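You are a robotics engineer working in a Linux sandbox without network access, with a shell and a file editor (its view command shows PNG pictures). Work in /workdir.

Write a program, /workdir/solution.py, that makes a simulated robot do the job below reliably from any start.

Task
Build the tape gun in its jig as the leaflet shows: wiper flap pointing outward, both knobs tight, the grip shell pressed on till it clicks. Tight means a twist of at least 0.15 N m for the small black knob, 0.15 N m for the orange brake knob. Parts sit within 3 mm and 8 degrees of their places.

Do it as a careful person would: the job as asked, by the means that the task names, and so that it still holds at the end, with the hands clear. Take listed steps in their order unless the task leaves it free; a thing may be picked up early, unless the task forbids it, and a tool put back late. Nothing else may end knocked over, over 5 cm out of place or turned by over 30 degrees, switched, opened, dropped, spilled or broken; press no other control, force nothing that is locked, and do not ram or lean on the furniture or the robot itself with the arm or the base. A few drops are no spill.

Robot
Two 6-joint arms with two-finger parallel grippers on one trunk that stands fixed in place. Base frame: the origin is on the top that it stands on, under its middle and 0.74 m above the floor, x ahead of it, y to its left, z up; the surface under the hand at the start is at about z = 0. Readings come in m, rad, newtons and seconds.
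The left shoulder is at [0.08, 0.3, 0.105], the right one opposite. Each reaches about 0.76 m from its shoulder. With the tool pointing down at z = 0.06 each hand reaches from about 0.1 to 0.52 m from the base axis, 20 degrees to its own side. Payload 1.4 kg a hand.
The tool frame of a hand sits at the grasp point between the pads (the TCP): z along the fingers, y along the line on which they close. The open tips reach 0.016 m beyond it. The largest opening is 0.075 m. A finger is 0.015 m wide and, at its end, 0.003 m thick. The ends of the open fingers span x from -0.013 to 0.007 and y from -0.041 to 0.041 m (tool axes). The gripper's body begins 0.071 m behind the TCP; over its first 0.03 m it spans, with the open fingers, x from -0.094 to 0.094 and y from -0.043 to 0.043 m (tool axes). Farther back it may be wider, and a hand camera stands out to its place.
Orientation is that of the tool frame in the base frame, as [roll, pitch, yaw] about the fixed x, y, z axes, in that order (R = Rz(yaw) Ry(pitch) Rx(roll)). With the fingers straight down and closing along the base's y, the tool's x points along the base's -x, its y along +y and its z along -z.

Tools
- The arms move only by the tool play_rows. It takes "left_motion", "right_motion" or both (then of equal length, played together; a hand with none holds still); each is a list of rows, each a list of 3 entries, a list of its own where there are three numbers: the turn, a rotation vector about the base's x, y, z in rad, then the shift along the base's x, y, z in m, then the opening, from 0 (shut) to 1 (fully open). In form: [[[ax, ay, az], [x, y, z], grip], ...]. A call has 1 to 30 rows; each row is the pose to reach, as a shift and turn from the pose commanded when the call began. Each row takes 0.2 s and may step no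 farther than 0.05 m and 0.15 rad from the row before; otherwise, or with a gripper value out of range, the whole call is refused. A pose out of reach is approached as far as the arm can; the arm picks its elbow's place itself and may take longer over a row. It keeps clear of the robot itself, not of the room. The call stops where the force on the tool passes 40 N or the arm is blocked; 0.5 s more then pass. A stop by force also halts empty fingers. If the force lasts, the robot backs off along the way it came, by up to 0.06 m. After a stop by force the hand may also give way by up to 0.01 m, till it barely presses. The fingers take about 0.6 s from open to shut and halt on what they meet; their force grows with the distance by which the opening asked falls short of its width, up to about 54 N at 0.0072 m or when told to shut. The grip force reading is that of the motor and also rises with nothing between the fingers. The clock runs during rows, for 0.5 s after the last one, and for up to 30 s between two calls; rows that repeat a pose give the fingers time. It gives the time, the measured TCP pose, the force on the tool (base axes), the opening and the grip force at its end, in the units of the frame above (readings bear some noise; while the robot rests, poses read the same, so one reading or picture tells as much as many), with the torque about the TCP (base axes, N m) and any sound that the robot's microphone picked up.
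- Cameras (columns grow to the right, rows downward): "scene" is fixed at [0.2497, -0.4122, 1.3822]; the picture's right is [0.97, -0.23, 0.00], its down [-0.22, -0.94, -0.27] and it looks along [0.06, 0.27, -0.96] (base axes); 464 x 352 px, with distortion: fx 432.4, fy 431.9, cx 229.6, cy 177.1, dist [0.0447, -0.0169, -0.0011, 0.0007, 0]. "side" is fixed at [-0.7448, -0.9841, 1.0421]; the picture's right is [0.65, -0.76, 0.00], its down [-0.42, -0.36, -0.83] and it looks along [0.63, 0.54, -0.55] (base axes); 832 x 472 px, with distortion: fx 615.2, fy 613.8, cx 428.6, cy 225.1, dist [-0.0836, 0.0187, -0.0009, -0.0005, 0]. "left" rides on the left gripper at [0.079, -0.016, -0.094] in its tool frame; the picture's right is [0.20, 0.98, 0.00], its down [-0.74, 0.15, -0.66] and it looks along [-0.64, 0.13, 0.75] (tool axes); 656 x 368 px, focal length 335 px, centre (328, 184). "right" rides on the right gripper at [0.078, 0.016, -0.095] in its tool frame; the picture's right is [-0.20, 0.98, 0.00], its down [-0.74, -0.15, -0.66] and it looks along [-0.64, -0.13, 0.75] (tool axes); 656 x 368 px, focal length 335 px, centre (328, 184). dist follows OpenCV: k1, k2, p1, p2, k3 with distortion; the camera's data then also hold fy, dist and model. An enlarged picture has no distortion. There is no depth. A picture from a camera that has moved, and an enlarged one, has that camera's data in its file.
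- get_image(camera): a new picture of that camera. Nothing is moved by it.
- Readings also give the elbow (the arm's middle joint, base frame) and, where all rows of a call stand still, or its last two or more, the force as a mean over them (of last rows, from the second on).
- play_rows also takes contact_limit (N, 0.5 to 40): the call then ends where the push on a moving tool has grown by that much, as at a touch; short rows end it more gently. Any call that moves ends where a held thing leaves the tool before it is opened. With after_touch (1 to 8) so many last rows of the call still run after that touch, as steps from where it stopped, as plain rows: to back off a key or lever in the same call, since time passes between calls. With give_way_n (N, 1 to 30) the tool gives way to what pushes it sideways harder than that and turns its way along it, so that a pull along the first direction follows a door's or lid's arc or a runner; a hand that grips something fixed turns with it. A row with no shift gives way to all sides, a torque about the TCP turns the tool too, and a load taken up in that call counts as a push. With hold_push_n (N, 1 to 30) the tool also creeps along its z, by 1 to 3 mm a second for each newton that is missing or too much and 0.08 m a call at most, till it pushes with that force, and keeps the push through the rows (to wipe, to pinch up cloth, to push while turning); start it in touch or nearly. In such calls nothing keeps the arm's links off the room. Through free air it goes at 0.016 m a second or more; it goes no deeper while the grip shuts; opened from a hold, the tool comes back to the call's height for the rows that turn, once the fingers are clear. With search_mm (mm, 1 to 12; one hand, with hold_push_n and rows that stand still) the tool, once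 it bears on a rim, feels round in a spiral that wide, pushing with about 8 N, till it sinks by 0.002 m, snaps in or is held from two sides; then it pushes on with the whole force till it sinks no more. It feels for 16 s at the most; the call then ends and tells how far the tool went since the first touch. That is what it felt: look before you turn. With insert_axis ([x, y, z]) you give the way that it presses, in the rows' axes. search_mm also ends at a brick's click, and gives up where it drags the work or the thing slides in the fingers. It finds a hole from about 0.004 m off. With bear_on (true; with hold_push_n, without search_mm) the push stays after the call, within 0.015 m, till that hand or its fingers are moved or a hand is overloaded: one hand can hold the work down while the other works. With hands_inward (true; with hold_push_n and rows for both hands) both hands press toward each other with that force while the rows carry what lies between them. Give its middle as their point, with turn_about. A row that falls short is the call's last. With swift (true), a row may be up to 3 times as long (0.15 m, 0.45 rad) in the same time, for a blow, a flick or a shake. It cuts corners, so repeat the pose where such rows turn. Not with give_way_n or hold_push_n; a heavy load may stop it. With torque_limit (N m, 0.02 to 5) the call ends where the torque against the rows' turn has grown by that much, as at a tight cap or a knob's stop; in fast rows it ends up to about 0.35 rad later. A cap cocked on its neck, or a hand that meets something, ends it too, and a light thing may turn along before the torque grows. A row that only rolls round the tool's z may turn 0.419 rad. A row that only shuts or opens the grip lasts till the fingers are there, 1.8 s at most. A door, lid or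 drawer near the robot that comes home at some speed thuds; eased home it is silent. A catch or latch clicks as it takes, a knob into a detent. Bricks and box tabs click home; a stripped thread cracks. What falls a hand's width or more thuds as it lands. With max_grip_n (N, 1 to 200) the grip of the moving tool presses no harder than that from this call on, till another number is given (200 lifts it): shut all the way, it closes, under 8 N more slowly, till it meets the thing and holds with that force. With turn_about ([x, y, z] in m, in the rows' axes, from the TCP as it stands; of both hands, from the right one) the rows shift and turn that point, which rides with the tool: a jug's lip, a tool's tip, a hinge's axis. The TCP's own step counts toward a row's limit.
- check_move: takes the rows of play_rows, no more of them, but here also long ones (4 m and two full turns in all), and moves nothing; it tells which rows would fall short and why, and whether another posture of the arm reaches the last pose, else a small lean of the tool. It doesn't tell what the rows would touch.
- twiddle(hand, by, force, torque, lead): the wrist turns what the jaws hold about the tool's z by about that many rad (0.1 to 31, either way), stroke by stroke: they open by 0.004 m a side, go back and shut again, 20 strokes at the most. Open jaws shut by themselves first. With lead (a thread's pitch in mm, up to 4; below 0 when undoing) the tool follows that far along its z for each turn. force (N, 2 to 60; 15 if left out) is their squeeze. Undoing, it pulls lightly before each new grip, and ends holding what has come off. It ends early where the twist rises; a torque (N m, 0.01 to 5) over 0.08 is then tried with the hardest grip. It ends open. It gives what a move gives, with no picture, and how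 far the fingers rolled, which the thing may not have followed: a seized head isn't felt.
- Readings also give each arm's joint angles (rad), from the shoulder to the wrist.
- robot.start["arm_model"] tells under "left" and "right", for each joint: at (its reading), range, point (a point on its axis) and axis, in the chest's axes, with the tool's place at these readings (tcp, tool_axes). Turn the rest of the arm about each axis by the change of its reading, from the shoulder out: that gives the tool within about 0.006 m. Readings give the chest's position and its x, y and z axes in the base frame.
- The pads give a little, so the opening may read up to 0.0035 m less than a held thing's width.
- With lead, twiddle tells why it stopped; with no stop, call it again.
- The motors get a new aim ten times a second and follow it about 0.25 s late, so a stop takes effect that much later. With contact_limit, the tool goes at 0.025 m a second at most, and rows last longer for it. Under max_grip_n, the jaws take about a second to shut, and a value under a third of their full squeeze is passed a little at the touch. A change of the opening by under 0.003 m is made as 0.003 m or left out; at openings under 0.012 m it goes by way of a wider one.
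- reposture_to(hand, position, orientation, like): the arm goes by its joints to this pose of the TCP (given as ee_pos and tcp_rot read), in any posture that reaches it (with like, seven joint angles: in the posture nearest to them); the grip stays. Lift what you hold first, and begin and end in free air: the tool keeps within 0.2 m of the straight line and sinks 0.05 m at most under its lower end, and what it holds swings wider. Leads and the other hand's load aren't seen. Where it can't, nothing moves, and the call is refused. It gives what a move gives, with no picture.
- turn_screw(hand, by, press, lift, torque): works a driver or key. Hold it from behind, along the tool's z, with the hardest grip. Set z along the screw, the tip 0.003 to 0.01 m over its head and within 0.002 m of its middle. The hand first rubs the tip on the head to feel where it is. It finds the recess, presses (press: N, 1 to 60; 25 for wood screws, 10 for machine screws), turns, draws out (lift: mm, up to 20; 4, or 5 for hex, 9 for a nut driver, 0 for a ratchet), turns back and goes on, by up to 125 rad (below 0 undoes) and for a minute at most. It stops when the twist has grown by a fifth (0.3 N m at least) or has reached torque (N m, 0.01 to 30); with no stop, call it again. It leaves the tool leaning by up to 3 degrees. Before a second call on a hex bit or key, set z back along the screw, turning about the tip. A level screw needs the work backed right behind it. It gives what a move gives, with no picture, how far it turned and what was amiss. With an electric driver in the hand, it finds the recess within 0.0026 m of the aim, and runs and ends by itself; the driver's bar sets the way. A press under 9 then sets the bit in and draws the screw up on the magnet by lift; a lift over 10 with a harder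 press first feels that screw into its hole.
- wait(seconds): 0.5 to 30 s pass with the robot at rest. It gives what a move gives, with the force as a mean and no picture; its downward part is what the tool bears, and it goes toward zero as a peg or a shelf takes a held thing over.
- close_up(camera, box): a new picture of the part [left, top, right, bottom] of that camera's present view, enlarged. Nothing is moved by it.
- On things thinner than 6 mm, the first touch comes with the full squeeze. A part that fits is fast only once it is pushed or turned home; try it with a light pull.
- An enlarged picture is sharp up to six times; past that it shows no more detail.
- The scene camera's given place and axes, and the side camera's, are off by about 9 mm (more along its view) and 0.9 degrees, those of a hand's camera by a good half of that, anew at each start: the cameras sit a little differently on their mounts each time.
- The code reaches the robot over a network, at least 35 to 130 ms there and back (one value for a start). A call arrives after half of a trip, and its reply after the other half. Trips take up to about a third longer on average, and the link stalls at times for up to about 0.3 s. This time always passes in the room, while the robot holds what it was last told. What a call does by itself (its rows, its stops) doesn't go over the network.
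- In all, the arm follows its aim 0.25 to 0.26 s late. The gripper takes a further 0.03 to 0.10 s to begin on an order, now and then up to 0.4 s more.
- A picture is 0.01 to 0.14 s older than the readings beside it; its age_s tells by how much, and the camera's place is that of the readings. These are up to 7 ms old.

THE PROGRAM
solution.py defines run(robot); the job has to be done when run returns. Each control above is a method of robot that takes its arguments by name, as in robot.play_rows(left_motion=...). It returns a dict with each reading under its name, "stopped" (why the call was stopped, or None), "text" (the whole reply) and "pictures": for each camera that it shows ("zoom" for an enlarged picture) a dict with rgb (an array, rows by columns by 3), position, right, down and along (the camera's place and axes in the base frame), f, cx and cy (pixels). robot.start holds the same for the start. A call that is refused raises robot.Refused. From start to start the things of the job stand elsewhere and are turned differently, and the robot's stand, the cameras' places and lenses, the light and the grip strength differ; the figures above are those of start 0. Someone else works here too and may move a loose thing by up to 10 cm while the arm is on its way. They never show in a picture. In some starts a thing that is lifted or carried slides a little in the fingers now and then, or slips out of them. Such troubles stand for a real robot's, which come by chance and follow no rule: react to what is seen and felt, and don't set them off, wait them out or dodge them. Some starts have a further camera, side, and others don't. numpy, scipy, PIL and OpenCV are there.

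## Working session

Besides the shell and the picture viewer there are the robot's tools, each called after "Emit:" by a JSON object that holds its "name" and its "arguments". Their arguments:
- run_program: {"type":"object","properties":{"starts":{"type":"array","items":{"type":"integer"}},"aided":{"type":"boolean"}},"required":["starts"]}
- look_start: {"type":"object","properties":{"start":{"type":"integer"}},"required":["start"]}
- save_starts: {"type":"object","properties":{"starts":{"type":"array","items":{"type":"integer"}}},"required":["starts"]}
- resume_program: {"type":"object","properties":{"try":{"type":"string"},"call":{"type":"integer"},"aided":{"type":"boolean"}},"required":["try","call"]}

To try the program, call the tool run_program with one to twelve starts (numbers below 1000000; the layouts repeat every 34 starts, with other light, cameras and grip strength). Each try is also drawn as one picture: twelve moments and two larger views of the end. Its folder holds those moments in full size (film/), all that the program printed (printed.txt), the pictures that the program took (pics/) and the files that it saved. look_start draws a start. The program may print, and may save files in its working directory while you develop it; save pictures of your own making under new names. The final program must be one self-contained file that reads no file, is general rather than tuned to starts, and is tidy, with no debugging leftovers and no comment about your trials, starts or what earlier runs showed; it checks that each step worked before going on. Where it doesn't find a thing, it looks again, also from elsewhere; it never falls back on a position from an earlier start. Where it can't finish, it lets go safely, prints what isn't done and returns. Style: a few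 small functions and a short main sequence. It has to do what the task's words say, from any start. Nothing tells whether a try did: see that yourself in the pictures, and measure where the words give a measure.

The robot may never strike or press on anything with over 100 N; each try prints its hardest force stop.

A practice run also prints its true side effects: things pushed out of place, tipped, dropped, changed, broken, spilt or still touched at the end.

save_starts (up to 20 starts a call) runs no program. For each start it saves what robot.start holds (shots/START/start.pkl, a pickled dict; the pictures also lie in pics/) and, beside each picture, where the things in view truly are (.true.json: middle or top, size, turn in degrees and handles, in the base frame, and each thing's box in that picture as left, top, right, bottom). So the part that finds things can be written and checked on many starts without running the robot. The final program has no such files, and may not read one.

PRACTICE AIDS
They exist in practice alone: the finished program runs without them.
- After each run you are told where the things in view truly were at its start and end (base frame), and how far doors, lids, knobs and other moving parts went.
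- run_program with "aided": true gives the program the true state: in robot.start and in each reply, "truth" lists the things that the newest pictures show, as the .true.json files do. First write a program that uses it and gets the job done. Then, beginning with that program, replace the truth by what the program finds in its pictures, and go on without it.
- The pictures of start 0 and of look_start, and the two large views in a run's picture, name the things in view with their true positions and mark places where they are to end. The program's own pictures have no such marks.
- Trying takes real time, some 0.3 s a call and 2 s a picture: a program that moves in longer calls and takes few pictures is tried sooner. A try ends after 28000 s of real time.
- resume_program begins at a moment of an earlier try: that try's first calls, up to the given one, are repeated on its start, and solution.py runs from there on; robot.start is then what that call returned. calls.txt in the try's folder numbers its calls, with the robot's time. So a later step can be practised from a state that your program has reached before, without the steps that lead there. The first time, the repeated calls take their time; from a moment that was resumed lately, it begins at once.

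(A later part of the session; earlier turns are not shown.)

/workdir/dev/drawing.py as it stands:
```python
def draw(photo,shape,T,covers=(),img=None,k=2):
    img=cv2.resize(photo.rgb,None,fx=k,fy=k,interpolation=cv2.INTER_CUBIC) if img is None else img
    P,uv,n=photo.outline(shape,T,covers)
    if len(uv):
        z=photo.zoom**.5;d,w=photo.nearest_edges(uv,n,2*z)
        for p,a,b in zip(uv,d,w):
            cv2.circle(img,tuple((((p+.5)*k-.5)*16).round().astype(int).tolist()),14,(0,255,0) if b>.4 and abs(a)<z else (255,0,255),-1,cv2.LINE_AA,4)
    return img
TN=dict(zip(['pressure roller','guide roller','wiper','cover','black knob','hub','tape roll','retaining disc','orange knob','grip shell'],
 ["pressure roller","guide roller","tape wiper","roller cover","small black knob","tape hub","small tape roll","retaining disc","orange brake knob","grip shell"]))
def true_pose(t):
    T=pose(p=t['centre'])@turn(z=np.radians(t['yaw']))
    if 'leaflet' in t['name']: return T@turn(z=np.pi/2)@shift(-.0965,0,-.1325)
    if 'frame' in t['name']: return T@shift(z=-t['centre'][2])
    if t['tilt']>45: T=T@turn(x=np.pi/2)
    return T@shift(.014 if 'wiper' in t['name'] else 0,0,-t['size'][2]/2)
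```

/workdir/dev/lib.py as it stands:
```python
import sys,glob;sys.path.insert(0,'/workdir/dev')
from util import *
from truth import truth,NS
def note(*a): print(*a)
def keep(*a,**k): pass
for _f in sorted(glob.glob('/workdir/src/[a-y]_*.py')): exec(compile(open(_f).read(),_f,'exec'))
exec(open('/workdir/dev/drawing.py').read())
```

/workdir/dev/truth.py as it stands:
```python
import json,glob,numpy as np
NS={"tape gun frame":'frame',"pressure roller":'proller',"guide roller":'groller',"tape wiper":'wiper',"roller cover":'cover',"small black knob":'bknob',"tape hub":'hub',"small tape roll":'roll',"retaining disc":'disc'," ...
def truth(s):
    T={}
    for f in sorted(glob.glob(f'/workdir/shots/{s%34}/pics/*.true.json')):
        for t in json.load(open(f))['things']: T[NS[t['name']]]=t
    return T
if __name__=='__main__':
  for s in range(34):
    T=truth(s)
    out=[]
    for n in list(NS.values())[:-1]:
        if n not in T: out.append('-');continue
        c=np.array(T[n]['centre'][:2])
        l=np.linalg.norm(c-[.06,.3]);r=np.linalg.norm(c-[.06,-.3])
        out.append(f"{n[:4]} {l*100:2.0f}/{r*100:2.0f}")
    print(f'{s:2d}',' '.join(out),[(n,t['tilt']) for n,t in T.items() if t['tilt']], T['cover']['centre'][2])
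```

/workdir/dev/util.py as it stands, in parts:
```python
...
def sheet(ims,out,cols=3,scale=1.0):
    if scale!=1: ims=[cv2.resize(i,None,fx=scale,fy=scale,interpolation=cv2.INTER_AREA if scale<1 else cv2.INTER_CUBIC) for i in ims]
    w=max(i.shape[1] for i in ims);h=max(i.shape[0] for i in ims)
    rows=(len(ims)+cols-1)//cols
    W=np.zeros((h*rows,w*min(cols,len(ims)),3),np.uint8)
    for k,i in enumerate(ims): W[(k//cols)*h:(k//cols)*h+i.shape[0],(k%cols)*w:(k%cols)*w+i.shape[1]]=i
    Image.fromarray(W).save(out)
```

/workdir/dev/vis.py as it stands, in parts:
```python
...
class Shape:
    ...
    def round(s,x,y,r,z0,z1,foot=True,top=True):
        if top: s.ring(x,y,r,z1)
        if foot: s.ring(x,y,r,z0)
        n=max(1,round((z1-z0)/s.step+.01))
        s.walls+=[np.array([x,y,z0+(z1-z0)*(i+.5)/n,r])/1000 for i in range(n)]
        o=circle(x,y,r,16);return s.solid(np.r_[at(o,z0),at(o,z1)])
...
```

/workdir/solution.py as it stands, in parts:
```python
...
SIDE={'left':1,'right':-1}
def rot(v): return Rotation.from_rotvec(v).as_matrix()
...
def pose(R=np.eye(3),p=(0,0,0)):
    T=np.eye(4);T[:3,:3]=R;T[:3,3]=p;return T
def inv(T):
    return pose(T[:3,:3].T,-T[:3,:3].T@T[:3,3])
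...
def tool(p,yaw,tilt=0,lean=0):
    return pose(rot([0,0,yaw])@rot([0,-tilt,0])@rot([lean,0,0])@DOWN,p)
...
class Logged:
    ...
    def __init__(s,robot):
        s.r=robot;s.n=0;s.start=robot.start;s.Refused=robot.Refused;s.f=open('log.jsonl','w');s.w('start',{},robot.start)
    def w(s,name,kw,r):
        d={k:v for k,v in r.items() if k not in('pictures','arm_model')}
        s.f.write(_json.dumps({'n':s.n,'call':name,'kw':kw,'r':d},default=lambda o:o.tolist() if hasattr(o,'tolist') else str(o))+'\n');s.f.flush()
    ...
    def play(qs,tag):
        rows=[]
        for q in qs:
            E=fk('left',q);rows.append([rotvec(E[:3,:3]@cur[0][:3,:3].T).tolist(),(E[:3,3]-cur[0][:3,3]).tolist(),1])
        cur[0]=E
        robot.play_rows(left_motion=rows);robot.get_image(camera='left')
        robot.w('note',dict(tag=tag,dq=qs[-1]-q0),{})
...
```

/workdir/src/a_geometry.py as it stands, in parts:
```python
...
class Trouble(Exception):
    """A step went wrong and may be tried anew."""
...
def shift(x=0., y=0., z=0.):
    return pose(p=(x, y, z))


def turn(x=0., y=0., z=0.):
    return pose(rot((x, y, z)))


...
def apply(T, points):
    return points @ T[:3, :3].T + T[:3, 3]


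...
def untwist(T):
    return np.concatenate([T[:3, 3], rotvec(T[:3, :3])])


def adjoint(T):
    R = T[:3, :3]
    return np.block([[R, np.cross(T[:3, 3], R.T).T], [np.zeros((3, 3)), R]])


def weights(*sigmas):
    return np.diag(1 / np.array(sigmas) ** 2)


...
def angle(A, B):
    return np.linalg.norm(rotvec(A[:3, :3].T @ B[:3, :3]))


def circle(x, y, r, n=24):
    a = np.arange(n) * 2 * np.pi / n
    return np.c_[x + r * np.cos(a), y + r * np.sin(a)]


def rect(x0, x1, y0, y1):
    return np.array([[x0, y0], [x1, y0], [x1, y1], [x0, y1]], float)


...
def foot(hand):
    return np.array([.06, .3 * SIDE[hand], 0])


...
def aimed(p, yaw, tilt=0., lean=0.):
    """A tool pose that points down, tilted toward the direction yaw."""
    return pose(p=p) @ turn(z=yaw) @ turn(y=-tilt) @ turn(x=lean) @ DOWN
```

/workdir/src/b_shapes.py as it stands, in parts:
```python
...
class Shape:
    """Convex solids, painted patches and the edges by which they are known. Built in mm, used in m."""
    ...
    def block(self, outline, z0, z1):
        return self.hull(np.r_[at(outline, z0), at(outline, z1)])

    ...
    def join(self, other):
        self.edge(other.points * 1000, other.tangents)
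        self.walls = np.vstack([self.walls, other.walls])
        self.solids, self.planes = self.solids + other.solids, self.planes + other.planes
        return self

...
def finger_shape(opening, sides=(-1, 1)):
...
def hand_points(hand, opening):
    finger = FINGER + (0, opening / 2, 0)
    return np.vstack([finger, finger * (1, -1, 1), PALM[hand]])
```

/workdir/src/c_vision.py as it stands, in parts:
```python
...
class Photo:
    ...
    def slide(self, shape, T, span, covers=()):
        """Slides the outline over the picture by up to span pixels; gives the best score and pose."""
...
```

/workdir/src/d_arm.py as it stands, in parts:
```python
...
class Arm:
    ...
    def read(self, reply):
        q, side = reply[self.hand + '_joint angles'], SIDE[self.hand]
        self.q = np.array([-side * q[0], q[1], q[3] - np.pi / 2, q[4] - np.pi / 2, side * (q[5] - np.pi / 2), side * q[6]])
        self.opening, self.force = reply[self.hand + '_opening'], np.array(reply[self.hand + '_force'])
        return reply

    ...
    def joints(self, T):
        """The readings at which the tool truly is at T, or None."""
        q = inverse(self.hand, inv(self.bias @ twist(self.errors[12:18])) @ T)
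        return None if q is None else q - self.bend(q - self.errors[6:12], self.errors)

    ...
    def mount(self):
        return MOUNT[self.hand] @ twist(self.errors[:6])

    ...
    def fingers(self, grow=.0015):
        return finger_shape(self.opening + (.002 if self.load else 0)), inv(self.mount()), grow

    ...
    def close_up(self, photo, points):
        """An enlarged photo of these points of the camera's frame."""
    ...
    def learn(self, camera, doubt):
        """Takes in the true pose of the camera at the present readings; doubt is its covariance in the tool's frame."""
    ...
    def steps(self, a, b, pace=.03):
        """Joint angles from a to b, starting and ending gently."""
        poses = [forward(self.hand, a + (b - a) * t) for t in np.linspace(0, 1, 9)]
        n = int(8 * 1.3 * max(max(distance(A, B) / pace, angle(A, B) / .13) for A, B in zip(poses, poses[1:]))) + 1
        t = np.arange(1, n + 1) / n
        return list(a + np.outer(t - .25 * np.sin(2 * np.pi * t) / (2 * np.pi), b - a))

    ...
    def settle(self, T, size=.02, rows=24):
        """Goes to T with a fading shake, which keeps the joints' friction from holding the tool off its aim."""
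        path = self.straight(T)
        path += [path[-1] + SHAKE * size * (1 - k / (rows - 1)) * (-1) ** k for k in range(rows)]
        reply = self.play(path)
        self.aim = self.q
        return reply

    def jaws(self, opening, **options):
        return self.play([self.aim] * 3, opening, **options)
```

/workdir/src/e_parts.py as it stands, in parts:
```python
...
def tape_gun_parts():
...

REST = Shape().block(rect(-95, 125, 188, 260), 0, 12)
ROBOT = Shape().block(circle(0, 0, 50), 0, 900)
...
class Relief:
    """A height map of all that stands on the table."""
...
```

View /workdir/view/a.png

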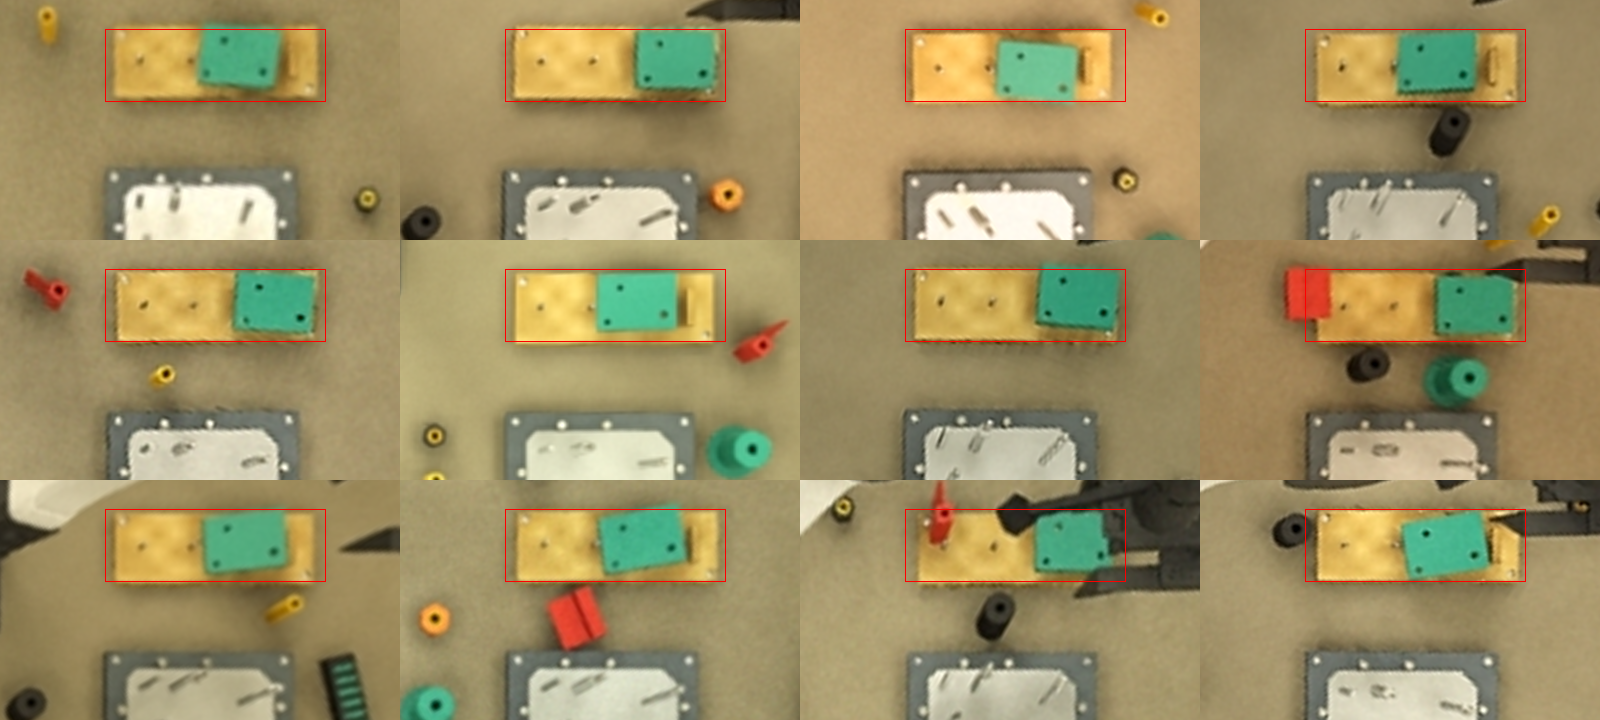

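```bash
cd /workdir; python3 - <<'E'
import sys;sys.path.insert(0,'dev')
from truth import truth
print([(s,n,t['foot_top_z'],t['tilt']) for s in range(34) for n,t in truth(s).items() if n not in('frame','cover') and (t['foot_top_z'][0]>0.0005 or t['tilt'])])
E
cd src
python3 - <<'E'
s=open('e_parts.py').read()
s=s.replace("REST = Shape().block(rect(-95, 125, 188, 260), 0, 12)","REST = Shape().block(rect(-87, 117, 190, 258), 0, 8).block(rect(42, 49, 205, 243), 8, 16).block(rect(89, 96, 205, 243), 8, 16)\nREST.block(circle(-59, 224, 4, 8), 8, 30).block(circle(-8, 224, 4, 8), 8, 30)")
open('e_parts.py','w').write(s)
E
cat > g_cell.py <<'E'
# ---------------------------------------------------------------- the work place

Way = namedtuple('Way', 'cost T')
Plan = namedtuple('Plan', 'cost arm grasp source goal relay')
BACK = .045


class Cell:
    """The robot and what is known of the things before it."""

    def __init__(self, robot):
        self.robot = robot
        self.arms = [Arm(robot, hand) for hand in SIDE]
        self.parts = tape_gun_parts()
        self.jig = self.frame = self.leaflet = None

    def seat(self, part):
        return self.frame @ part.seat

    def relief(self, without=None):
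        things = [(ROBOT, np.eye(4))] + [(p.shape, p.T) for p in self.parts if p is not without and p.T is not None]
        if self.jig is not None:
            things += [(BASE, self.jig), (REST, self.jig), (FRAME, self.frame)]
        if self.leaflet is not None:
            things.append((LEAFLET, self.leaflet))
        return Relief(things)

    def covers(self, arm, camera, without=None):
        """What may hide edges from the camera of this arm."""
        things = [(p.shape, inv(camera) @ p.T, .001) for p in self.parts if p is not without and p.T is not None]
        if arm.load and arm.load[0] is not without:
            things.append((arm.load[0].shape, inv(arm.mount()) @ arm.load[1], .003))
        return things + [arm.fingers()]


def raised(arm, T, z):
    """Joint angles with the tool lifted to the height z, tilted outward as far as the reach asks."""
    p = np.r_[T[:2, 3], max(z, T[2, 3])]
    out = (p - foot(arm.hand)) * (1, 1, 0)
    out /= np.linalg.norm(out)
    for k in range(24):
        lifted = pose(rot(np.cross(out, (0, 0, .05 * k))) @ T[:3, :3], p - out * .004 * k)
        if arm.slack(lifted) > .02:
            return arm.joints(lifted)
    return arm.joints(T)


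def travel(cell, arm, goal, without=None):
    """Takes the tool to the pose goal over all that is in the way, and no higher than needed."""
    relief, start = cell.relief(without), arm.tool(arm.aim)
    points = hand_points(arm.hand, arm.grip * JAWS if arm.load is None else arm.opening)
    if arm.load:
        points = np.vstack([points, apply(arm.load[1], arm.load[0].skin)])
    end, best = arm.joints(goal), None
    if end is None:
        raise Trouble('a pose is out of reach')
    for z in 0, .07, .1, .13, .16, .19, .22, .26:
        corners = [arm.aim, raised(arm, start, z), raised(arm, goal, z), end]
        path = [a + (b - a) * t for a, b in zip(corners, corners[1:]) for t in np.linspace(0, 1, int(abs(b - a).max() / .025) + 2)]
        lack = 0
        for T in map(arm.tool, path):
            away = min(np.linalg.norm((T - E)[:2, 3]) for E in (start, goal))
            placed = apply(T, points)
            lack += max(0, min(4, 1 + int(away / .008)) - relief.room(placed)) + (placed[:, 2].min() < min(.012, away))
        if best is None or lack < best[0]:
            best = lack, corners
        if not lack:
            break
    note('   travel lack', best[0]) if best[0] else None  #DEV
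    corners = best[1]
    legs = [arm.steps(a, b) + [b] for a, b in zip(corners, corners[1:]) if abs(b - a).max() > .004]
    reply = arm.play([q for leg in legs for q in leg] + [end] * 2)
    if reply['stopped']:
        raise Trouble('the %s arm was stopped on its way' % arm.hand)


def park(cell, arm):
    yaw = 1.45 * SIDE[arm.hand]
    travel(cell, arm, aimed(foot(arm.hand) + (.27 * np.cos(yaw), .27 * np.sin(yaw), .2), yaw, .3))


def measure_mount(arm):
    """Finds the camera's true place on the hand from the outline of the open fingers."""
    shape, nominal, photo = finger_shape(arm.opening), inv(MOUNT[arm.hand]), arm.photo()
    T = max((photo.slide(shape, shift(z=dz) @ nominal, 40) for dz in np.linspace(-.015, .015, 7)), key=lambda s: s[0])[1]
    T = pose(nominal[:3, :3], T[:3, 3])
    found = fit([photo], shape, T, weights(*[.006] * 3, *[.007] * 3), (8, 6, 4, 3, 3, 2, 2), prior=nominal)
    arm.seen_mount = inv(found.T)
    arm.mount_weight = np.linalg.cholesky(np.linalg.inv(np.linalg.inv(found.information + np.eye(6)) + PLAY / 4)).T
    arm.errors[:6] = untwist(nominal @ arm.seen_mount)
    note('mount', arm.hand, round(found.share, 2), (arm.errors[:6] * 1000).round(1))  #DEV
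    return found.share > .5


def sight_jig(cell, arm, photo, span=0):
    """Corrects the arm by a photo of the jig; span is how many pixels it may be off. Tells whether it was seen."""
    camera = arm.camera()
    covers, expected = cell.covers(arm, camera), inv(camera) @ cell.frame
    T = expected
    if span:
        rolls = np.linspace(-.09, .09, 7) if span > 40 else [0]
        T = max((photo.slide(JIG, turn(z=a) @ expected, span, covers) for a in rolls), key=lambda s: s[0])[1]
    loose = weights(*[.01] * 3, *[.03] * 3)
    found = fit([photo], JIG, T, loose, WIDE if span else WIDE[2:], covers)
    if found.share < .35 or found.count < 60:
        note('   jig not seen', found.share, found.count)  #DEV
        return False
    move = adjoint(arm.mount() @ found.T)
    before = arm.tool()  #DEV
    arm.learn(cell.frame @ inv(found.T), move @ np.linalg.inv(found.information / 4 + loose) @ move.T)
    keep('jig', photo, JIG, found, covers, d=(arm.tool() - before)[:3, 3])  #DEV
    return True


def calibration_poses(cell, arm, count):
    """Tool poses from which the hand camera sees the jig, with the joints as different as can be."""
    relief, points, random = cell.relief(), hand_points(arm.hand, JAWS), np.random.default_rng(0)
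    middle = apply(cell.jig, np.array([0, .03, .03]))
    out = middle - foot(arm.hand)
    choices = []
    for _ in range(700):
        yaw = np.arctan2(out[1], out[0]) + random.uniform(-1.7, 1.7)
        T = aimed(middle, yaw, random.uniform(-.3, .6), random.uniform(-.25, .25))
        camera = T @ arm.mount()
        T[:3, 3] += middle - apply(camera, np.r_[random.uniform(-.05, .05), random.uniform(-.04, .02), random.uniform(.24, .45)])
        if T[2, 3] > .1 and arm.slack(T) > .12 and relief.room(apply(T @ shift(z=.025), points)) == 4:
            choices.append((T, np.r_[arm.joints(T), 6 * T[:3, 3]]))
    picked = [min(choices, key=lambda c: abs(c[1][5]) + 10 * abs(np.linalg.norm(c[0][:3, 3] - middle) - .2))]
    while len(picked) < count:
        picked.append(max(choices, key=lambda c: min(np.linalg.norm(c[1] - p[1]) for p in picked)))
    tour = picked[:1]
    while len(tour) < count:
        tour.append(min((p for p in picked if all(p is not t for t in tour)), key=lambda p: np.linalg.norm(p[1] - tour[-1][1])))
    return [T for T, _ in tour]


def calibrate(cell, arm):
    for T in calibration_poses(cell, arm, 10):
        if arm.slack(T) > 0:
            travel(cell, arm, T)
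            sight_jig(cell, arm, arm.photo(), 80 if len(arm.views) < 4 else 30)
    if len(arm.views) < 5:
        raise Trouble('the %s hand camera does not find the jig' % arm.hand)


# ---------------------------------------------------------------- planning

def gape(grasp, spare):
    return min(JAWS, grasp.width + 2 * spare)


def best_way(arm, part, grasp, place, relief, rise=0.):
    """The cheapest tool pose for this grasp of the part at place, over the part's like poses; None if there is none.

    With a rise, the part is to be lowered from that far above."""
    ways = []
    for spin in part.turns:
        T = place @ spin @ grasp.T
        slack = arm.slack(T)
        if slack > .05:
            slack = min(slack, arm.slack(T @ shift(z=-BACK)) + .02, arm.slack(shift(z=rise + .012) @ T))
        if slack > .05:
            ways.append(Way(.15 * arm.joints(T)[5] ** 2 + 8 * max(0, .2 - slack), T))
    points, best = hand_points(arm.hand, gape(grasp, .004 if rise else .007)), None
    for way in sorted(ways, key=lambda w: w.cost):
        if best and best.cost < way.cost:
            break
        placed = apply(way.T, points)
        if placed[:, 2].min() < .001:
            continue
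        room = min(relief.room(placed), relief.room(placed - way.T[:3, 2] * BACK / 2), relief.room(placed - way.T[:3, 2] * BACK))
        cost = way.cost + (np.inf, 2., .6, .15, 0.)[room]
        if room and (best is None or cost < best.cost):
            best = Way(cost, way.T)
    return best


def direct_plan(cell, part, place, relief, seatings):
    plans = []
    for arm, grasp, goal in seatings:
        source = best_way(arm, part, grasp, place, relief)
        if source:
            plans.append(Plan(grasp.cost + source.cost + goal.cost, arm, grasp, source.T, goal.T, False))
    return min(plans, key=lambda p: p.cost, default=None)


def make_plan(cell, part):
    relief = cell.relief(part)
    seatings = [(arm, grasp, best_way(arm, part, grasp, cell.seat(part), relief, part.rise)) for arm in cell.arms for grasp in part.holds]
    seatings = [s for s in seatings if s[2]]
    return direct_plan(cell, part, part.T, relief, seatings)


E
cat > ../dev/harness.py <<'E'


# ---------------------------------------------------------------- dev harness
import json as _json, pickle as _pickle, os as _os, sys as _sys, time as _time, traceback as _tb
np.set_printoptions(precision=4, suppress=True, linewidth=170)
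_sys.path.insert(0, '/workdir/dev')
from truth import NS
exec(open('/workdir/dev/drawing.py').read())
_log = open('log.txt', 'w'); _state = dict(n=0, k=0, truth={}, t0=_time.time())
def note(*a): print('[%d]' % _state['n'], *a, file=_log, flush=True)
def keep(tag, photo, shape, found, covers=(), **kw):
    _state['k'] += 1
    note('   fit', _state['k'], tag, 'share %.2f n %d' % (found.share, found.count), *['%s %s' % (k, (np.array(v) * 1000).round(1)) for k, v in kw.items()])
    _os.makedirs('fits', exist_ok=True)
    cv2.imwrite('fits/%03d.jpg' % _state['k'], draw(photo, shape, found.T, covers, k=1.5)[::-1, ::-1, ::-1])
class Logged:
    def __init__(s, robot):
        s.r = robot; s.start = robot.start; s.Refused = robot.Refused; s.f = open('log.jsonl', 'w'); s.w('start', {}, robot.start)
    def w(s, name, kw, r):
        for t in r.get('truth', []): _state['truth'][t['name']] = t
        d = {k: v for k, v in r.items() if k not in ('pictures', 'arm_model')}
        _state['last'] = d
        s.f.write(_json.dumps({'n': _state['n'], 'call': name, 'kw': kw, 'r': d}, default=lambda o: o.tolist() if hasattr(o, 'tolist') else str(o)) + '\n'); s.f.flush()
    def __getattr__(s, name):
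        def f(**kw):
            _state['n'] += 1
            r = getattr(s.r, name)(**kw); s.w(name, kw, r); return r
        return f
def _start():
    return _os.getcwd().split('start')[-1].split('_')[0]
def checkpoint(cell, tag):
    d = dict(n=_state['n'], arms=[{k: v for k, v in a.__dict__.items() if k not in ('robot', 'load')} for a in cell.arms],
             loads=[a.load and (a.load[0].name,) + tuple(a.load[1:]) for a in cell.arms],
             parts=[(p.T, p.seated) for p in cell.parts], cell={k: v for k, v in cell.__dict__.items() if k not in ('robot', 'arms', 'parts')})
    _pickle.dump(d, open('ck_%s.pkl' % tag.replace(' ', '_'), 'wb')); note('checkpoint', tag, 'real %.0f' % (_time.time() - _state['t0']))
def restore(cell, path):
    d = _pickle.load(open(path, 'rb')); _state['n'] = d['n']; cell.__dict__.update(d['cell'])
    for p, (T, s) in zip(cell.parts, d['parts']): p.T, p.seated = T, s
    for a, v, l in zip(cell.arms, d['arms'], d['loads']):
        a.__dict__.update(v); a.load = l and ([p for p in cell.parts if p.name == l[0]][0],) + tuple(l[1:])
def from_truth(cell):
    from truth import truth
    T = truth(int(_start()))
    cell.jig = cell.frame = true_pose(T['frame']); cell.leaflet = true_pose(T['leaflet']) if 'leaflet' in T else None
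    for p in cell.parts: p.T = true_pose(T[NS[TN[p.name]]])
def mm(x): return (np.array(x) * 1000).round(1)
E
cat > ../dev/x1.py <<'E'
def run(robot):
    robot=Logged(robot);cell=Cell(robot);from_truth(cell)
    for arm in cell.arms:
        park(cell,arm);measure_mount(arm)
    for arm in cell.arms:
        calibrate(cell,arm);park(cell,arm);note(arm.hand,mm(arm.errors))
    checkpoint(cell,'cal')
E
cat > ../build.sh <<'E'
#!/bin/bash
# build.sh            -> final solution (no dev lines);  build.sh dev/x.py -> dev build
cd /workdir
if [ -z "$1" ]; then cat src/[a-z]_*.py | grep -v '#DEV' > solution.py
else cat src/[a-z]_*.py dev/harness.py "$@" > solution.py; fi
python3 -m py_compile solution.py && wc -l solution.py
E
chmod +x ../build.sh; ../build.sh dev/x1.py
cd ..; cat > dev/offline.py <<'E'
exec(open('/workdir/dev/lib.py').read())
class Fake:
    def __init__(s,st): s.start=pickle.load(open(f'/workdir/shots/{st}/start.pkl','rb'))
def fake_cell(st):
    cell=Cell(Fake(st));T=truth(st)
    cell.jig=cell.frame=true_pose(T['frame']) if 'frame' in T else shift(.396,.192)@turn(z=-np.pi/4)
    cell.leaflet=true_pose(T['leaflet']) if 'leaflet' in T else None
    for p in cell.parts: p.T=true_pose(T[NS[TN[p.name]]])
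    return cell
E
cat > dev/t.py <<'E'
exec(open('/workdir/dev/offline.py').read())
import time
for st in range(34):
    cell=fake_cell(st);out=[];t=time.time()
    for p in cell.parts:
        pl=make_plan(cell,p)
        out.append('   --   ' if pl is None else '%s%3d %3.1f'%(pl.arm.hand[0],round(np.degrees(np.arccos(-pl.source[2,2]))),pl.cost))
        p.T=cell.seat(p)
    print('%2d'%st,' | '.join(out),round(time.time()-t))
E
python3 dev/t.py
```

```text
[(6, 'wiper', [0.0, 0.016], 90), (13, 'wiper', [0.0, 0.018], 90), (16, 'wiper', [0.0, 0.021], 90), (20, 'wiper', [0.008, 0.058], 0)]
894 solution.py
 0 l 20 0.7 | r 10 0.4 | l 20 1.0 | r 30 1.9 | r 20 2.6 | r 20 0.5 | r 20 0.7 | r 10 0.8 | r 10 0.4 | r 10 1.1 1
 1 l 10 0.3 | l 10 0.3 | r 20 1.2 |    --    | l 10 2.4 | l 20 0.5 | r 30 1.1 | r 20 2.6 | l 10 0.5 | r 10 0.9 1
 2 r 30 1.0 | r 10 0.3 | r 10 0.5 | r 10 1.2 | r 10 2.2 | r 30 1.0 | r 10 0.3 | r 10 0.8 | r 10 0.6 | r  0 1.5 1
 3 r 30 1.1 | r 30 1.5 |    --    | r 20 1.5 | r 10 2.2 | r 10 0.2 | r 10 0.2 | r 10 0.8 | r 10 0.5 | r  0 1.3 1
 4 r  0 0.4 | r 10 0.3 | r 10 0.4 | r 20 1.0 | r 10 2.2 | r 20 0.5 | r 10 1.0 | r 10 1.0 | r 10 0.3 |    --    1
 5 l 10 0.4 | l 10 0.4 |    --    |    --    | l 20 2.5 | l 20 0.5 | r 30 1.1 | l 10 2.3 | l 10 0.6 | r 10 0.9 1
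 6 r  0 0.4 | r 30 1.5 |    --    | r 20 1.0 | r 20 2.6 | r 20 0.5 | r 10 0.3 | r 10 0.8 | l 30 1.2 | r 10 1.0 1
 7 l 10 0.6 | r 10 0.4 | l 10 0.4 | r 40 4.0 | l 10 2.2 | r 20 0.5 | r 20 0.7 | r 10 1.2 | r 20 0.9 | r  0 0.9 1
 8 r  0 0.4 | l 40 3.2 |    --    | r 20 1.1 | r 10 2.2 | r 10 0.2 | r 10 0.2 | r 10 0.8 | r  0 3.5 | r 10 1.3 1
 9 l  0 0.3 | l 10 0.3 | l 10 0.4 | l  0 1.3 | l 10 2.3 | l 10 0.2 | l 10 0.2 | l 30 2.8 | l 10 0.3 | l 20 2.9 1
10 l 10 0.4 | l 10 0.3 | l  0 1.5 |    --    | l 10 2.2 | l 10 0.4 | r 20 0.7 | r 10 1.3 | r 20 0.7 | r  0 1.0 2
11 l 10 0.3 | l 10 0.3 |    --    |    --    | l 20 2.5 | r 30 1.0 | r 30 1.1 | l 10 0.8 | l 10 0.4 | r 10 1.0 1
12 l 50 1.7 |    --    | l 10 1.2 | l 30 1.8 | l 10 2.2 | l 20 0.5 | l 20 0.7 | l 10 1.1 | l 10 0.8 | l 10 1.2 1
13 l 10 0.3 | l 10 0.3 |    --    |    --    | l 10 2.3 | l 20 0.5 | l 10 0.6 | r 20 2.6 | r 20 1.0 | r 10 0.9 1
14 l  0 0.3 | l 10 0.3 | l 10 0.8 |    --    | l 10 2.2 | r 30 1.0 | l 10 0.3 | r 30 2.8 | l 20 0.7 | l 10 1.0 1
15 l  0 0.3 | l 10 0.3 |    --    | l  0 1.9 | l 10 2.4 | l 10 0.2 | l 20 0.7 | l 10 2.0 | l 30 1.0 | r 20 1.2 1
16 l 20 0.7 | l 20 0.7 |    --    | r 30 1.8 | l 20 2.5 | r 20 0.5 | r 20 0.7 | r 10 0.8 | r 10 0.3 | r  0 1.2 1
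17 l 30 1.0 | l 30 1.5 | r 20 1.0 | r 20 1.0 | r 20 2.5 | r 10 0.2 | r 10 0.3 | r 10 0.8 | r 10 0.3 |    --    1
18 l  0 0.4 | l 20 0.7 |    --    | l  0 1.3 | l 10 2.5 | l 10 0.2 | l 40 3.2 | l 10 0.8 | l 10 0.3 | l  0 1.1 1
19 l 10 0.3 | l 10 0.3 | l 10 1.1 | l  0 1.9 | l 10 2.2 | l 10 0.2 | l 10 0.3 | l 30 2.9 | r 40 1.3 | r 20 1.3 1
20 l 10 0.5 | l 20 0.7 | l 10 1.3 | l  0 1.9 | l 10 2.2 | r 40 1.8 | l 50 2.4 | l 10 0.8 | l 10 0.3 | r 20 1.2 1
21 l 10 0.6 | l 20 0.7 | r 10 0.4 | r 40 2.7 | l 10 2.2 | r 20 0.5 | r 20 0.7 | r 10 1.2 | r 20 0.7 | r 10 1.2 1
22 l 20 0.7 | l 20 0.7 | l 10 0.6 |    --    | l 10 2.3 | r 20 0.5 | l 20 0.7 | r 10 1.2 | r 20 0.7 | r  0 1.0 1
23 l 10 0.4 | l 10 0.3 | l  0 0.6 |    --    | l 10 2.2 | l 20 0.5 | r 30 1.1 | r 20 2.6 | r 20 0.8 |    --    1
24 l 10 0.6 | l 20 0.8 | r 30 1.7 | r 40 2.6 | l 10 2.2 | r 20 0.5 | r 20 0.7 | r 10 1.2 | r 20 0.7 | r  0 1.0 1
25 r 10 0.5 | r 10 0.5 | r 10 0.8 | r 20 1.9 | l 20 2.5 | r 10 0.3 | r 10 0.3 | r 10 0.8 | r 10 0.4 | r 10 1.1 2
26 l 10 0.3 | l 10 0.3 | l  0 1.4 |    --    | l 10 2.2 | r 30 1.0 | l 20 0.7 | r 20 2.6 | l 10 0.6 | r 10 1.0 1
27 l 10 0.3 | l 10 0.5 |    --    | l  0 1.9 | l 20 2.7 | l 10 0.2 | l 40 2.1 | l 10 1.2 | l 30 1.0 |    --    1
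28 l 10 0.6 | l 20 0.7 |    --    | r 40 4.0 | r 10 2.2 | r 20 0.5 | r 20 0.7 | r 10 1.2 | l 30 1.8 | r 10 1.1 1
29 l 10 0.3 | l 10 0.3 | l  0 1.9 |    --    | l 10 2.2 | l 20 0.5 | r 30 1.1 | l 20 2.5 | r 30 1.0 | r 10 0.9 1
30 l 10 0.3 | l 10 0.3 | l 10 0.5 | l  0 1.3 | l 10 2.2 | l 10 0.2 | l 20 0.7 | l 20 2.5 | l 10 0.4 | l  0 1.1 1
31 r  0 0.4 | r 10 0.3 | r 10 0.4 | r 20 1.1 | l 30 2.9 | r 10 0.2 | r 10 0.2 | r 10 0.8 | r 10 0.3 |    --    1
32 l 10 0.4 | r 10 0.4 | l  0 1.1 | r 20 1.8 | r 10 2.2 | r 10 0.2 | r 10 0.3 | r 10 0.8 | r 10 0.6 | r  0 1.1 2
33 r  0 0.3 | r 20 0.7 | r  0 1.6 | r 10 1.2 | r 10 2.8 | r 10 0.2 | r 30 1.0 | r 10 0.8 | r 10 0.3 | r  0 1.3 1
```

Emit:
{"name": "run_program", "arguments": {"starts": [10]}}

```text
start 10: the program ran to its end; ended at 109 s after 49 calls; force stops 0; side effects: none; picture: runs/010_start10/film.png
truly, at the start (base frame, m): pressure roller middle [0.463, 0.324, 0.025], turned -163.0 degrees; guide roller middle [0.126, 0.015, 0.025], turned 43.0 degrees; tape wiper middle [0.453, 0.156, 0.025], turned -135.0 degrees; roller cover middle [0.329, 0.194, 0.019], turned -91.0 degrees; tape hub middle [0.432, 0.045, 0.026], turned 23.0 degrees; small tape roll middle [0.429, -0.188, 0.024], turned -99.0 degrees; retaining disc middle [0.21, -0.217, 0.007], turned 167.0 degrees; small black knob middle [0.128, 0.061, 0.008], turned 51.0 degrees; orange brake knob middle [0.467, -0.258, 0.008], turned -146.0 degrees; grip shell middle [0.467, -0.371, 0.008], turned 141.0 degrees; tape gun frame middle [0.294, -0.034, 0.053], turned 0.0 degrees; tape gun leaflet middle [0.629, -0.045, 0.133], turned -93.0 degrees
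truly, at the end (base frame, m): pressure roller middle [0.463, 0.324, 0.025], turned -163.0 degrees; guide roller middle [0.126, 0.015, 0.025], turned 43.0 degrees; tape wiper middle [0.453, 0.156, 0.025], turned -135.0 degrees; roller cover middle [0.329, 0.194, 0.019], turned -91.0 degrees; tape hub middle [0.432, 0.045, 0.026], turned 23.0 degrees; small tape roll middle [0.429, -0.188, 0.024], turned -99.0 degrees; retaining disc middle [0.21, -0.217, 0.007], turned 167.0 degrees; small black knob middle [0.128, 0.061, 0.008], turned 51.0 degrees; orange brake knob middle [0.467, -0.258, 0.008], turned -146.0 degrees; grip shell middle [0.467, -0.371, 0.008], turned 141.0 degrees
```

```bash
cd /workdir; cat runs/010_start10/log.txt; tail -5 runs/010_start10/calls.txt | cut -c1-200; python3 - <<'E'
import sys;sys.path.insert(0,'dev')
from util import *
fs=sorted(glob.glob('runs/010_start10/fits/*.jpg'))
sheet([np.array(Image.open(f)) for f in fs[:12]],'view/a.png',4,.5)
E
```

```text
[2] mount left 0.93 [-1.1 -2.  -9.7 -3.2  3.4  9.9]
[4] mount right 0.87 [ 0.6 -1.3  0.5  9.   1.1  6.1]
[7]    fit 1 jig share 0.83 n 1100 d [ 1.7 -9.2  6.8]
[9]    fit 2 jig share 0.81 n 965 d [1.9 0.4 1.9]
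[11]    fit 3 jig share 0.76 n 874 d [-1.1  0.5  0.2]
[13]    fit 4 jig share 0.81 n 852 d [-0.1  1.2  0.4]
[15]    fit 5 jig share 0.77 n 840 d [-0.5 -0.3 -0.1]
[17]    fit 6 jig share 0.81 n 782 d [-0.5 -1.  -0.6]
[19]    fit 7 jig share 0.78 n 1001 d [ 0.5  0.3 -0.5]
[21]    fit 8 jig share 0.73 n 751 d [-0.3  0.1  0.2]
[21]    travel lack 112
[23]    fit 9 jig share 0.80 n 1020 d [-0.7 -1.6  0.1]
[25]    fit 10 jig share 0.79 n 905 d [ 0.4 -0.5  0.9]
[27] left [ -1.5  -2.3  -9.5  -5.3   5.5   8.3  -6.6   2.1  -7.8 -36.5  30.    6.5  -5.9  -0.1   0.1   5.1 -11.3   1.6  -0.3  -1.6  -1.6]
[30]    fit 11 jig share 0.67 n 969 d [-1.5  6.9  6.4]
[32]    fit 12 jig share 0.72 n 776 d [-2.1 -0.2 -0.6]
[32]    travel lack 51
[34]    fit 13 jig share 0.78 n 915 d [-2.3  1.6 -0.1]
[36]    fit 14 jig share 0.84 n 936 d [ 1.5 -0.5 -0.5]
[36]    travel lack 1
[38]    fit 15 jig share 0.77 n 1000 d [-0.4 -0.1 -0.1]
[40]    fit 16 jig share 0.74 n 984 d [-0.5  0.4  0.4]
[42]    fit 17 jig share 0.77 n 1005 d [ 0.8 -0.5  0. ]
[44]    fit 18 jig share 0.73 n 1007 d [-0.4  1.1  0.4]
[46]    fit 19 jig share 0.71 n 989 d [-0.4 -0.2 -1. ]
[48]    fit 20 jig share 0.73 n 789 d [ 0.8 -0.7  0.3]
[49] right [  0.9  -1.4   0.5   9.1  -2.3   6.6  -1.4   6.9 -27.2  -4.9   8.4 -22.4  -1.1  -2.   -5.   -6.7 -13.4  -1.8  -0.5  -0.7  -0.2]
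[49] checkpoint cal real 73
45 99.4 s play_rows
46 99.5 s get_image
47 102.3 s play_rows
48 102.4 s get_image
49 109.2 s play_rows
```

View /workdir/view/a.png

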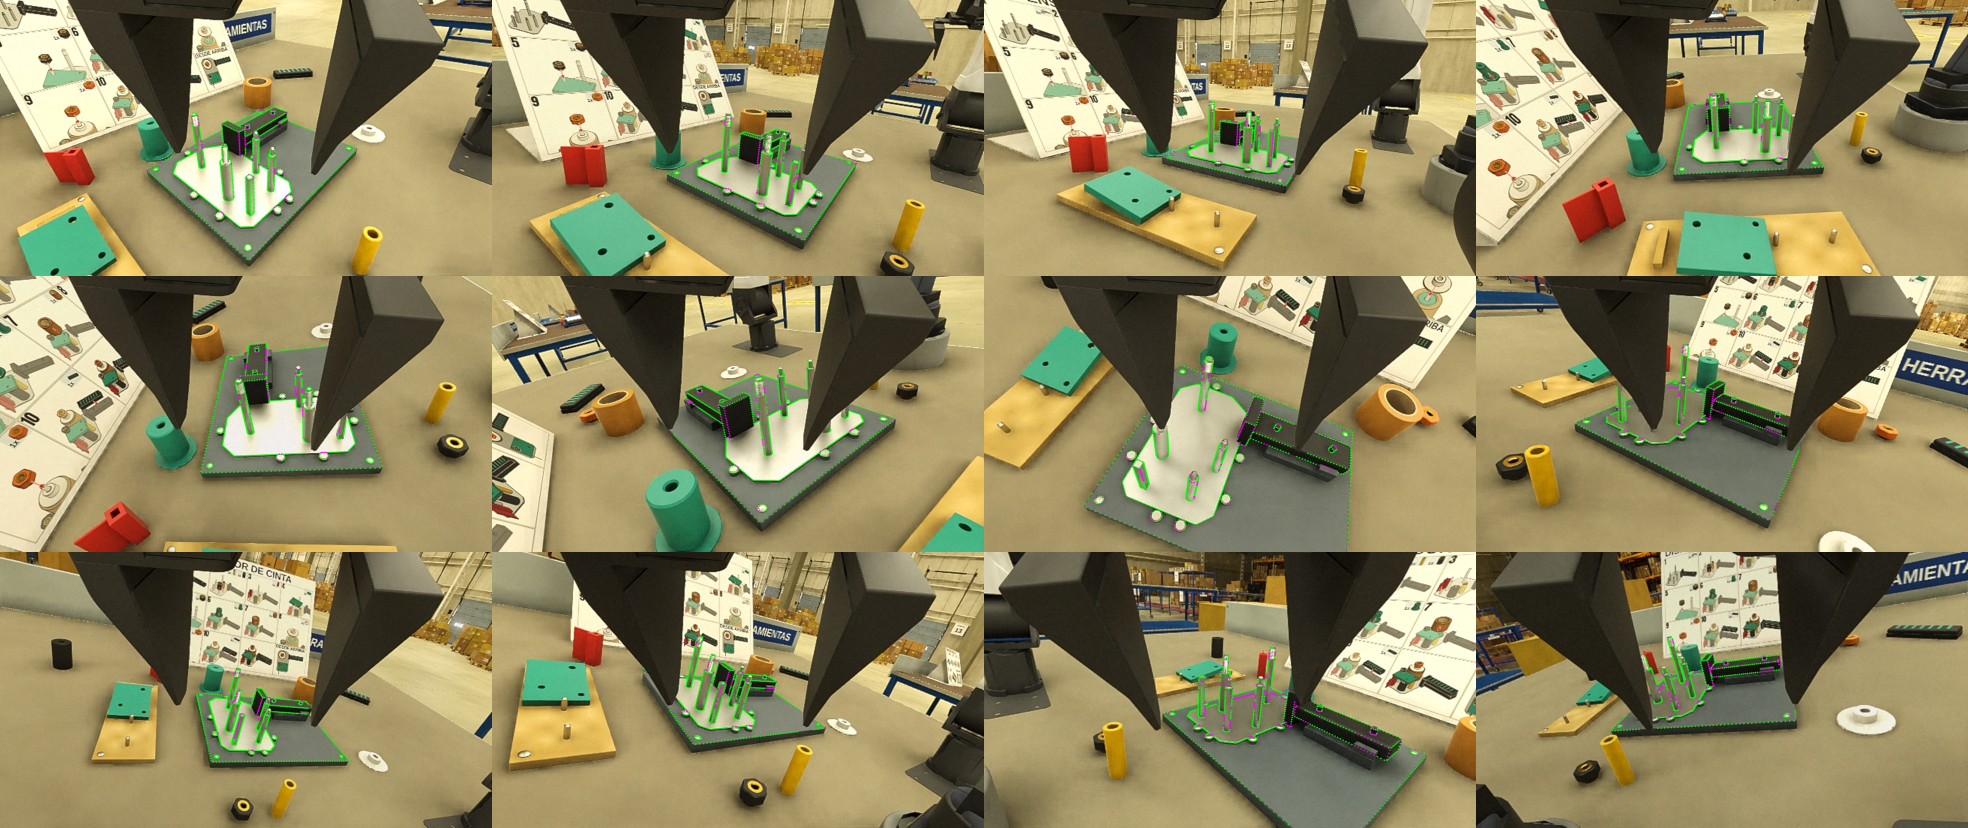

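```bash
cd /workdir; cat > src/h_steps.py <<'E'
# ---------------------------------------------------------------- handling

def measure_part(cell, arm, part, photo):
    """Refines the pose of a part that rests near its known place; tells whether it is there."""
    camera = arm.camera()
    covers, expected = cell.covers(arm, camera, part), inv(camera) @ part.T
    trust = weights(.01, .01, .003, .01, .01, .001 if part.round else .2)
    if part.name == 'cover':
        trust = weights(.01, .01, .005, .1, .03, .2)
    starts = [expected @ turn(x=a) for a in ((-.17, 0, .17) if part.name == 'cover' else (0,))]
    found = max((fit([photo], part.shape, photo.slide(part.shape, T, 30, covers)[1], trust, WIDE[2:], covers) for T in starts), key=lambda f: f.share)
    zoom = arm.close_up(photo, apply(found.T, part.skin))
    found = fit([photo, zoom], part.shape, found.T, trust, NARROW, covers, prior=expected if part.name != 'cover' else None)
    keep(part.name, zoom, part.shape, found, covers, d=(camera @ found.T - part.T)[:3, 3])  #DEV
    if found.share > .4:
        part.T = camera @ found.T
    return found.share > .4


def like_pose(part, place, held, near):
    """The tool pose nearest to near that holds the part (at held in the tool) in one of its like poses at place."""
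    if part.round:
        R = place[:3, :3].T @ near[:3, :3] @ held[:3, :3]
        return place @ turn(z=np.arctan2(R[1, 0] - R[0, 1], R[0, 0] + R[1, 1])) @ inv(held)
    return min((place @ spin @ inv(held) for spin in part.turns), key=lambda T: angle(T, near))


def pick(cell, part, plan):
    arm, grasp = plan.arm, plan.grasp
    arm.jaws(JAWS)
    travel(cell, arm, plan.source @ shift(z=-BACK))
    if not measure_part(cell, arm, part, arm.photo()):
        raise Trouble('the %s is not where it was' % part.name)
    T = like_pose(part, part.T, inv(grasp.T), plan.source)
    arm.jaws(gape(grasp, .007))
    arm.settle(T @ shift(z=-.02))
    note('   pre', mm(untwist(inv(T @ shift(z=-.02)) @ arm.tool())))  #DEV
    arm.move(T, .005)
    note('   at', mm(untwist(inv(T) @ arm.tool())), arm.force)  #DEV
    arm.settle(T, .012, 12)
    note('   settled', mm(untwist(inv(T) @ arm.tool())), arm.force)  #DEV
    arm.jaws(0, max_grip_n=30)
    note('   shut', mm(arm.opening), _state['last'][arm.hand + '_grasp_force'], mm(untwist(inv(T) @ arm.tool())), arm.force)  #DEV
    if abs(arm.opening - grasp.width + .0015) > .004:
        raise Trouble('the fingers missed the %s' % part.name)
    held = inv(arm.tool()) @ part.T
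    arm.load = part, held
    part.T = None
    arm.move(shift(z=.015) @ arm.tool(arm.aim), .005)


def measure_load(cell, arm, photo):
    """Measures how the part sits in the fingers."""
    part, held = arm.load
    view = inv(arm.mount())
    covers, expected = [arm.fingers()], view @ held
    move = adjoint(held)
    trust = move.T @ weights(.003, .001, .003, .01, .06, .01) @ move + weights(9, 9, 9, 9, 9, .001 if part.round else 9)
    zoom = arm.close_up(photo, apply(expected, part.skin))
    found = fit([photo], part.shape, photo.slide(part.shape, expected, 12, covers)[1], trust, WIDE[2:], covers, prior=expected)
    found = fit([photo, zoom], part.shape, found.T, trust, NARROW, covers, prior=expected)
    keep('held', zoom, part.shape, found, covers, d=untwist(inv(view) @ found.T @ inv(held)))  #DEV
    if found.share > .4:
        arm.load = part, inv(view) @ found.T
    return found.share > .4


def align(cell, part, plan, gap=.004):
    """Brings the held part just over its post; gives the tool's pose with the part seated."""
    arm = plan.arm
    seated = lambda: like_pose(part, cell.seat(part), arm.load[1], plan.goal)
    travel(cell, arm, shift(z=part.rise + gap + .006) @ seated())
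    for k in range(5):
        photo = arm.photo()
        if k == 0 and not measure_load(cell, arm, photo):
            raise Trouble('the %s is not in the fingers' % part.name)
        sight_jig(cell, arm, photo, 20 if k == 0 else 0)
        off = (arm.tool() @ arm.load[1] - cell.seat(part))[:2, 3]
        note('   off', mm(off), 'tool', mm(untwist(inv(shift(z=part.rise + gap) @ seated()) @ arm.tool())), truth_of(part, cell))  #DEV
        if k and np.linalg.norm(off) < .0004:
            break
        arm.settle(shift(z=part.rise + gap) @ seated())
    return seated()


E
cat >> dev/harness.py <<'E'
def truth_of(part, cell):
    t = _state['truth'].get(TN[part.name])
    if t is None: return ''
    f = _state['truth'].get('tape gun frame')
    return 'true %s yaw %s tilt %s' % (mm((inv(true_pose(f)) @ true_pose(t) - part.seat)[:3, 3]), t['yaw'], t['tilt']) if f else ''
E
cat > dev/x2.py <<'E'
def run(robot):
    robot=Logged(robot);cell=Cell(robot);restore(cell,'/workdir/runs/010_start10/ck_cal.pkl')
    for part in cell.parts[:3]:
        plan=make_plan(cell,part);arm=plan.arm;note(part.name,arm.hand,plan.cost)
        pick(cell,part,plan)
        S=align(cell,part,plan);checkpoint(cell,'hover '+part.name)
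        for z in list(np.arange(part.rise-.002,part.rise-.02,-.005))+[.03,.015,.003,-.003,-.008,-.013]:
            r=arm.move(shift(z=z)@S,.004)
            note('  z',mm(z),mm((arm.tool()@arm.load[1]-cell.seat(part))[:3,3]),arm.force,r['stopped'],r.get('sound'))
        note(r['text'])
        arm.move(shift(z=-.002)@S,.004)
        arm.jaws(gape(plan.grasp,.004));arm.load=None;part.T=cell.seat(part)
        arm.move(arm.tool(arm.aim)@shift(z=-BACK));arm.photo();note(truth_of(part,cell));checkpoint(cell,part.name)
E
./build.sh dev/x2.py
```

```text
990 solution.py
```

Emit:
{"name": "resume_program", "arguments": {"try": "010_start10", "call": 49, "aided": true}}

```text
start 10: the program ran to its end; ended at 315 s after 106 calls; force stops 0; side effects: none; picture: runs/011_start10/film.png
truly, at the start (base frame, m): pressure roller middle [0.463, 0.324, 0.025], turned -163.0 degrees; guide roller middle [0.126, 0.015, 0.025], turned 43.0 degrees; tape wiper middle [0.453, 0.156, 0.025], turned -135.0 degrees; roller cover middle [0.329, 0.194, 0.019], turned -91.0 degrees; tape hub middle [0.432, 0.045, 0.026], turned 23.0 degrees; small tape roll middle [0.429, -0.188, 0.024], turned -99.0 degrees; retaining disc middle [0.21, -0.217, 0.007], turned 167.0 degrees; small black knob middle [0.128, 0.061, 0.008], turned 51.0 degrees; orange brake knob middle [0.467, -0.258, 0.008], turned -146.0 degrees; grip shell middle [0.467, -0.371, 0.008], turned 141.0 degrees; tape gun frame middle [0.294, -0.034, 0.053], turned 0.0 degrees; tape gun leaflet middle [0.629, -0.045, 0.133], turned -93.0 degrees
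truly, at the end (base frame, m): pressure roller middle [0.239, 0.004, 0.04], turned 160.0 degrees; guide roller middle [0.274, -0.009, 0.04], turned 75.0 degrees; tape wiper middle [0.164, -0.009, 0.008], turned 177.0 degrees; roller cover middle [0.329, 0.194, 0.019], turned -91.0 degrees; tape hub middle [0.432, 0.045, 0.026], turned 23.0 degrees; small tape roll middle [0.429, -0.188, 0.024], turned -99.0 degrees; retaining disc middle [0.21, -0.217, 0.007], turned 167.0 degrees; small black knob middle [0.117, 0.072, 0.008], turned 33.0 degrees; orange brake knob middle [0.467, -0.258, 0.008], turned -146.0 degrees; grip shell middle [0.467, -0.371, 0.008], turned 141.0 degrees; tape gun frame middle [0.294, -0.034, 0.053], turned 0.0 degrees; tape gun leaflet middle [0.629, -0.045, 0.133], turned -93.0 degrees
```

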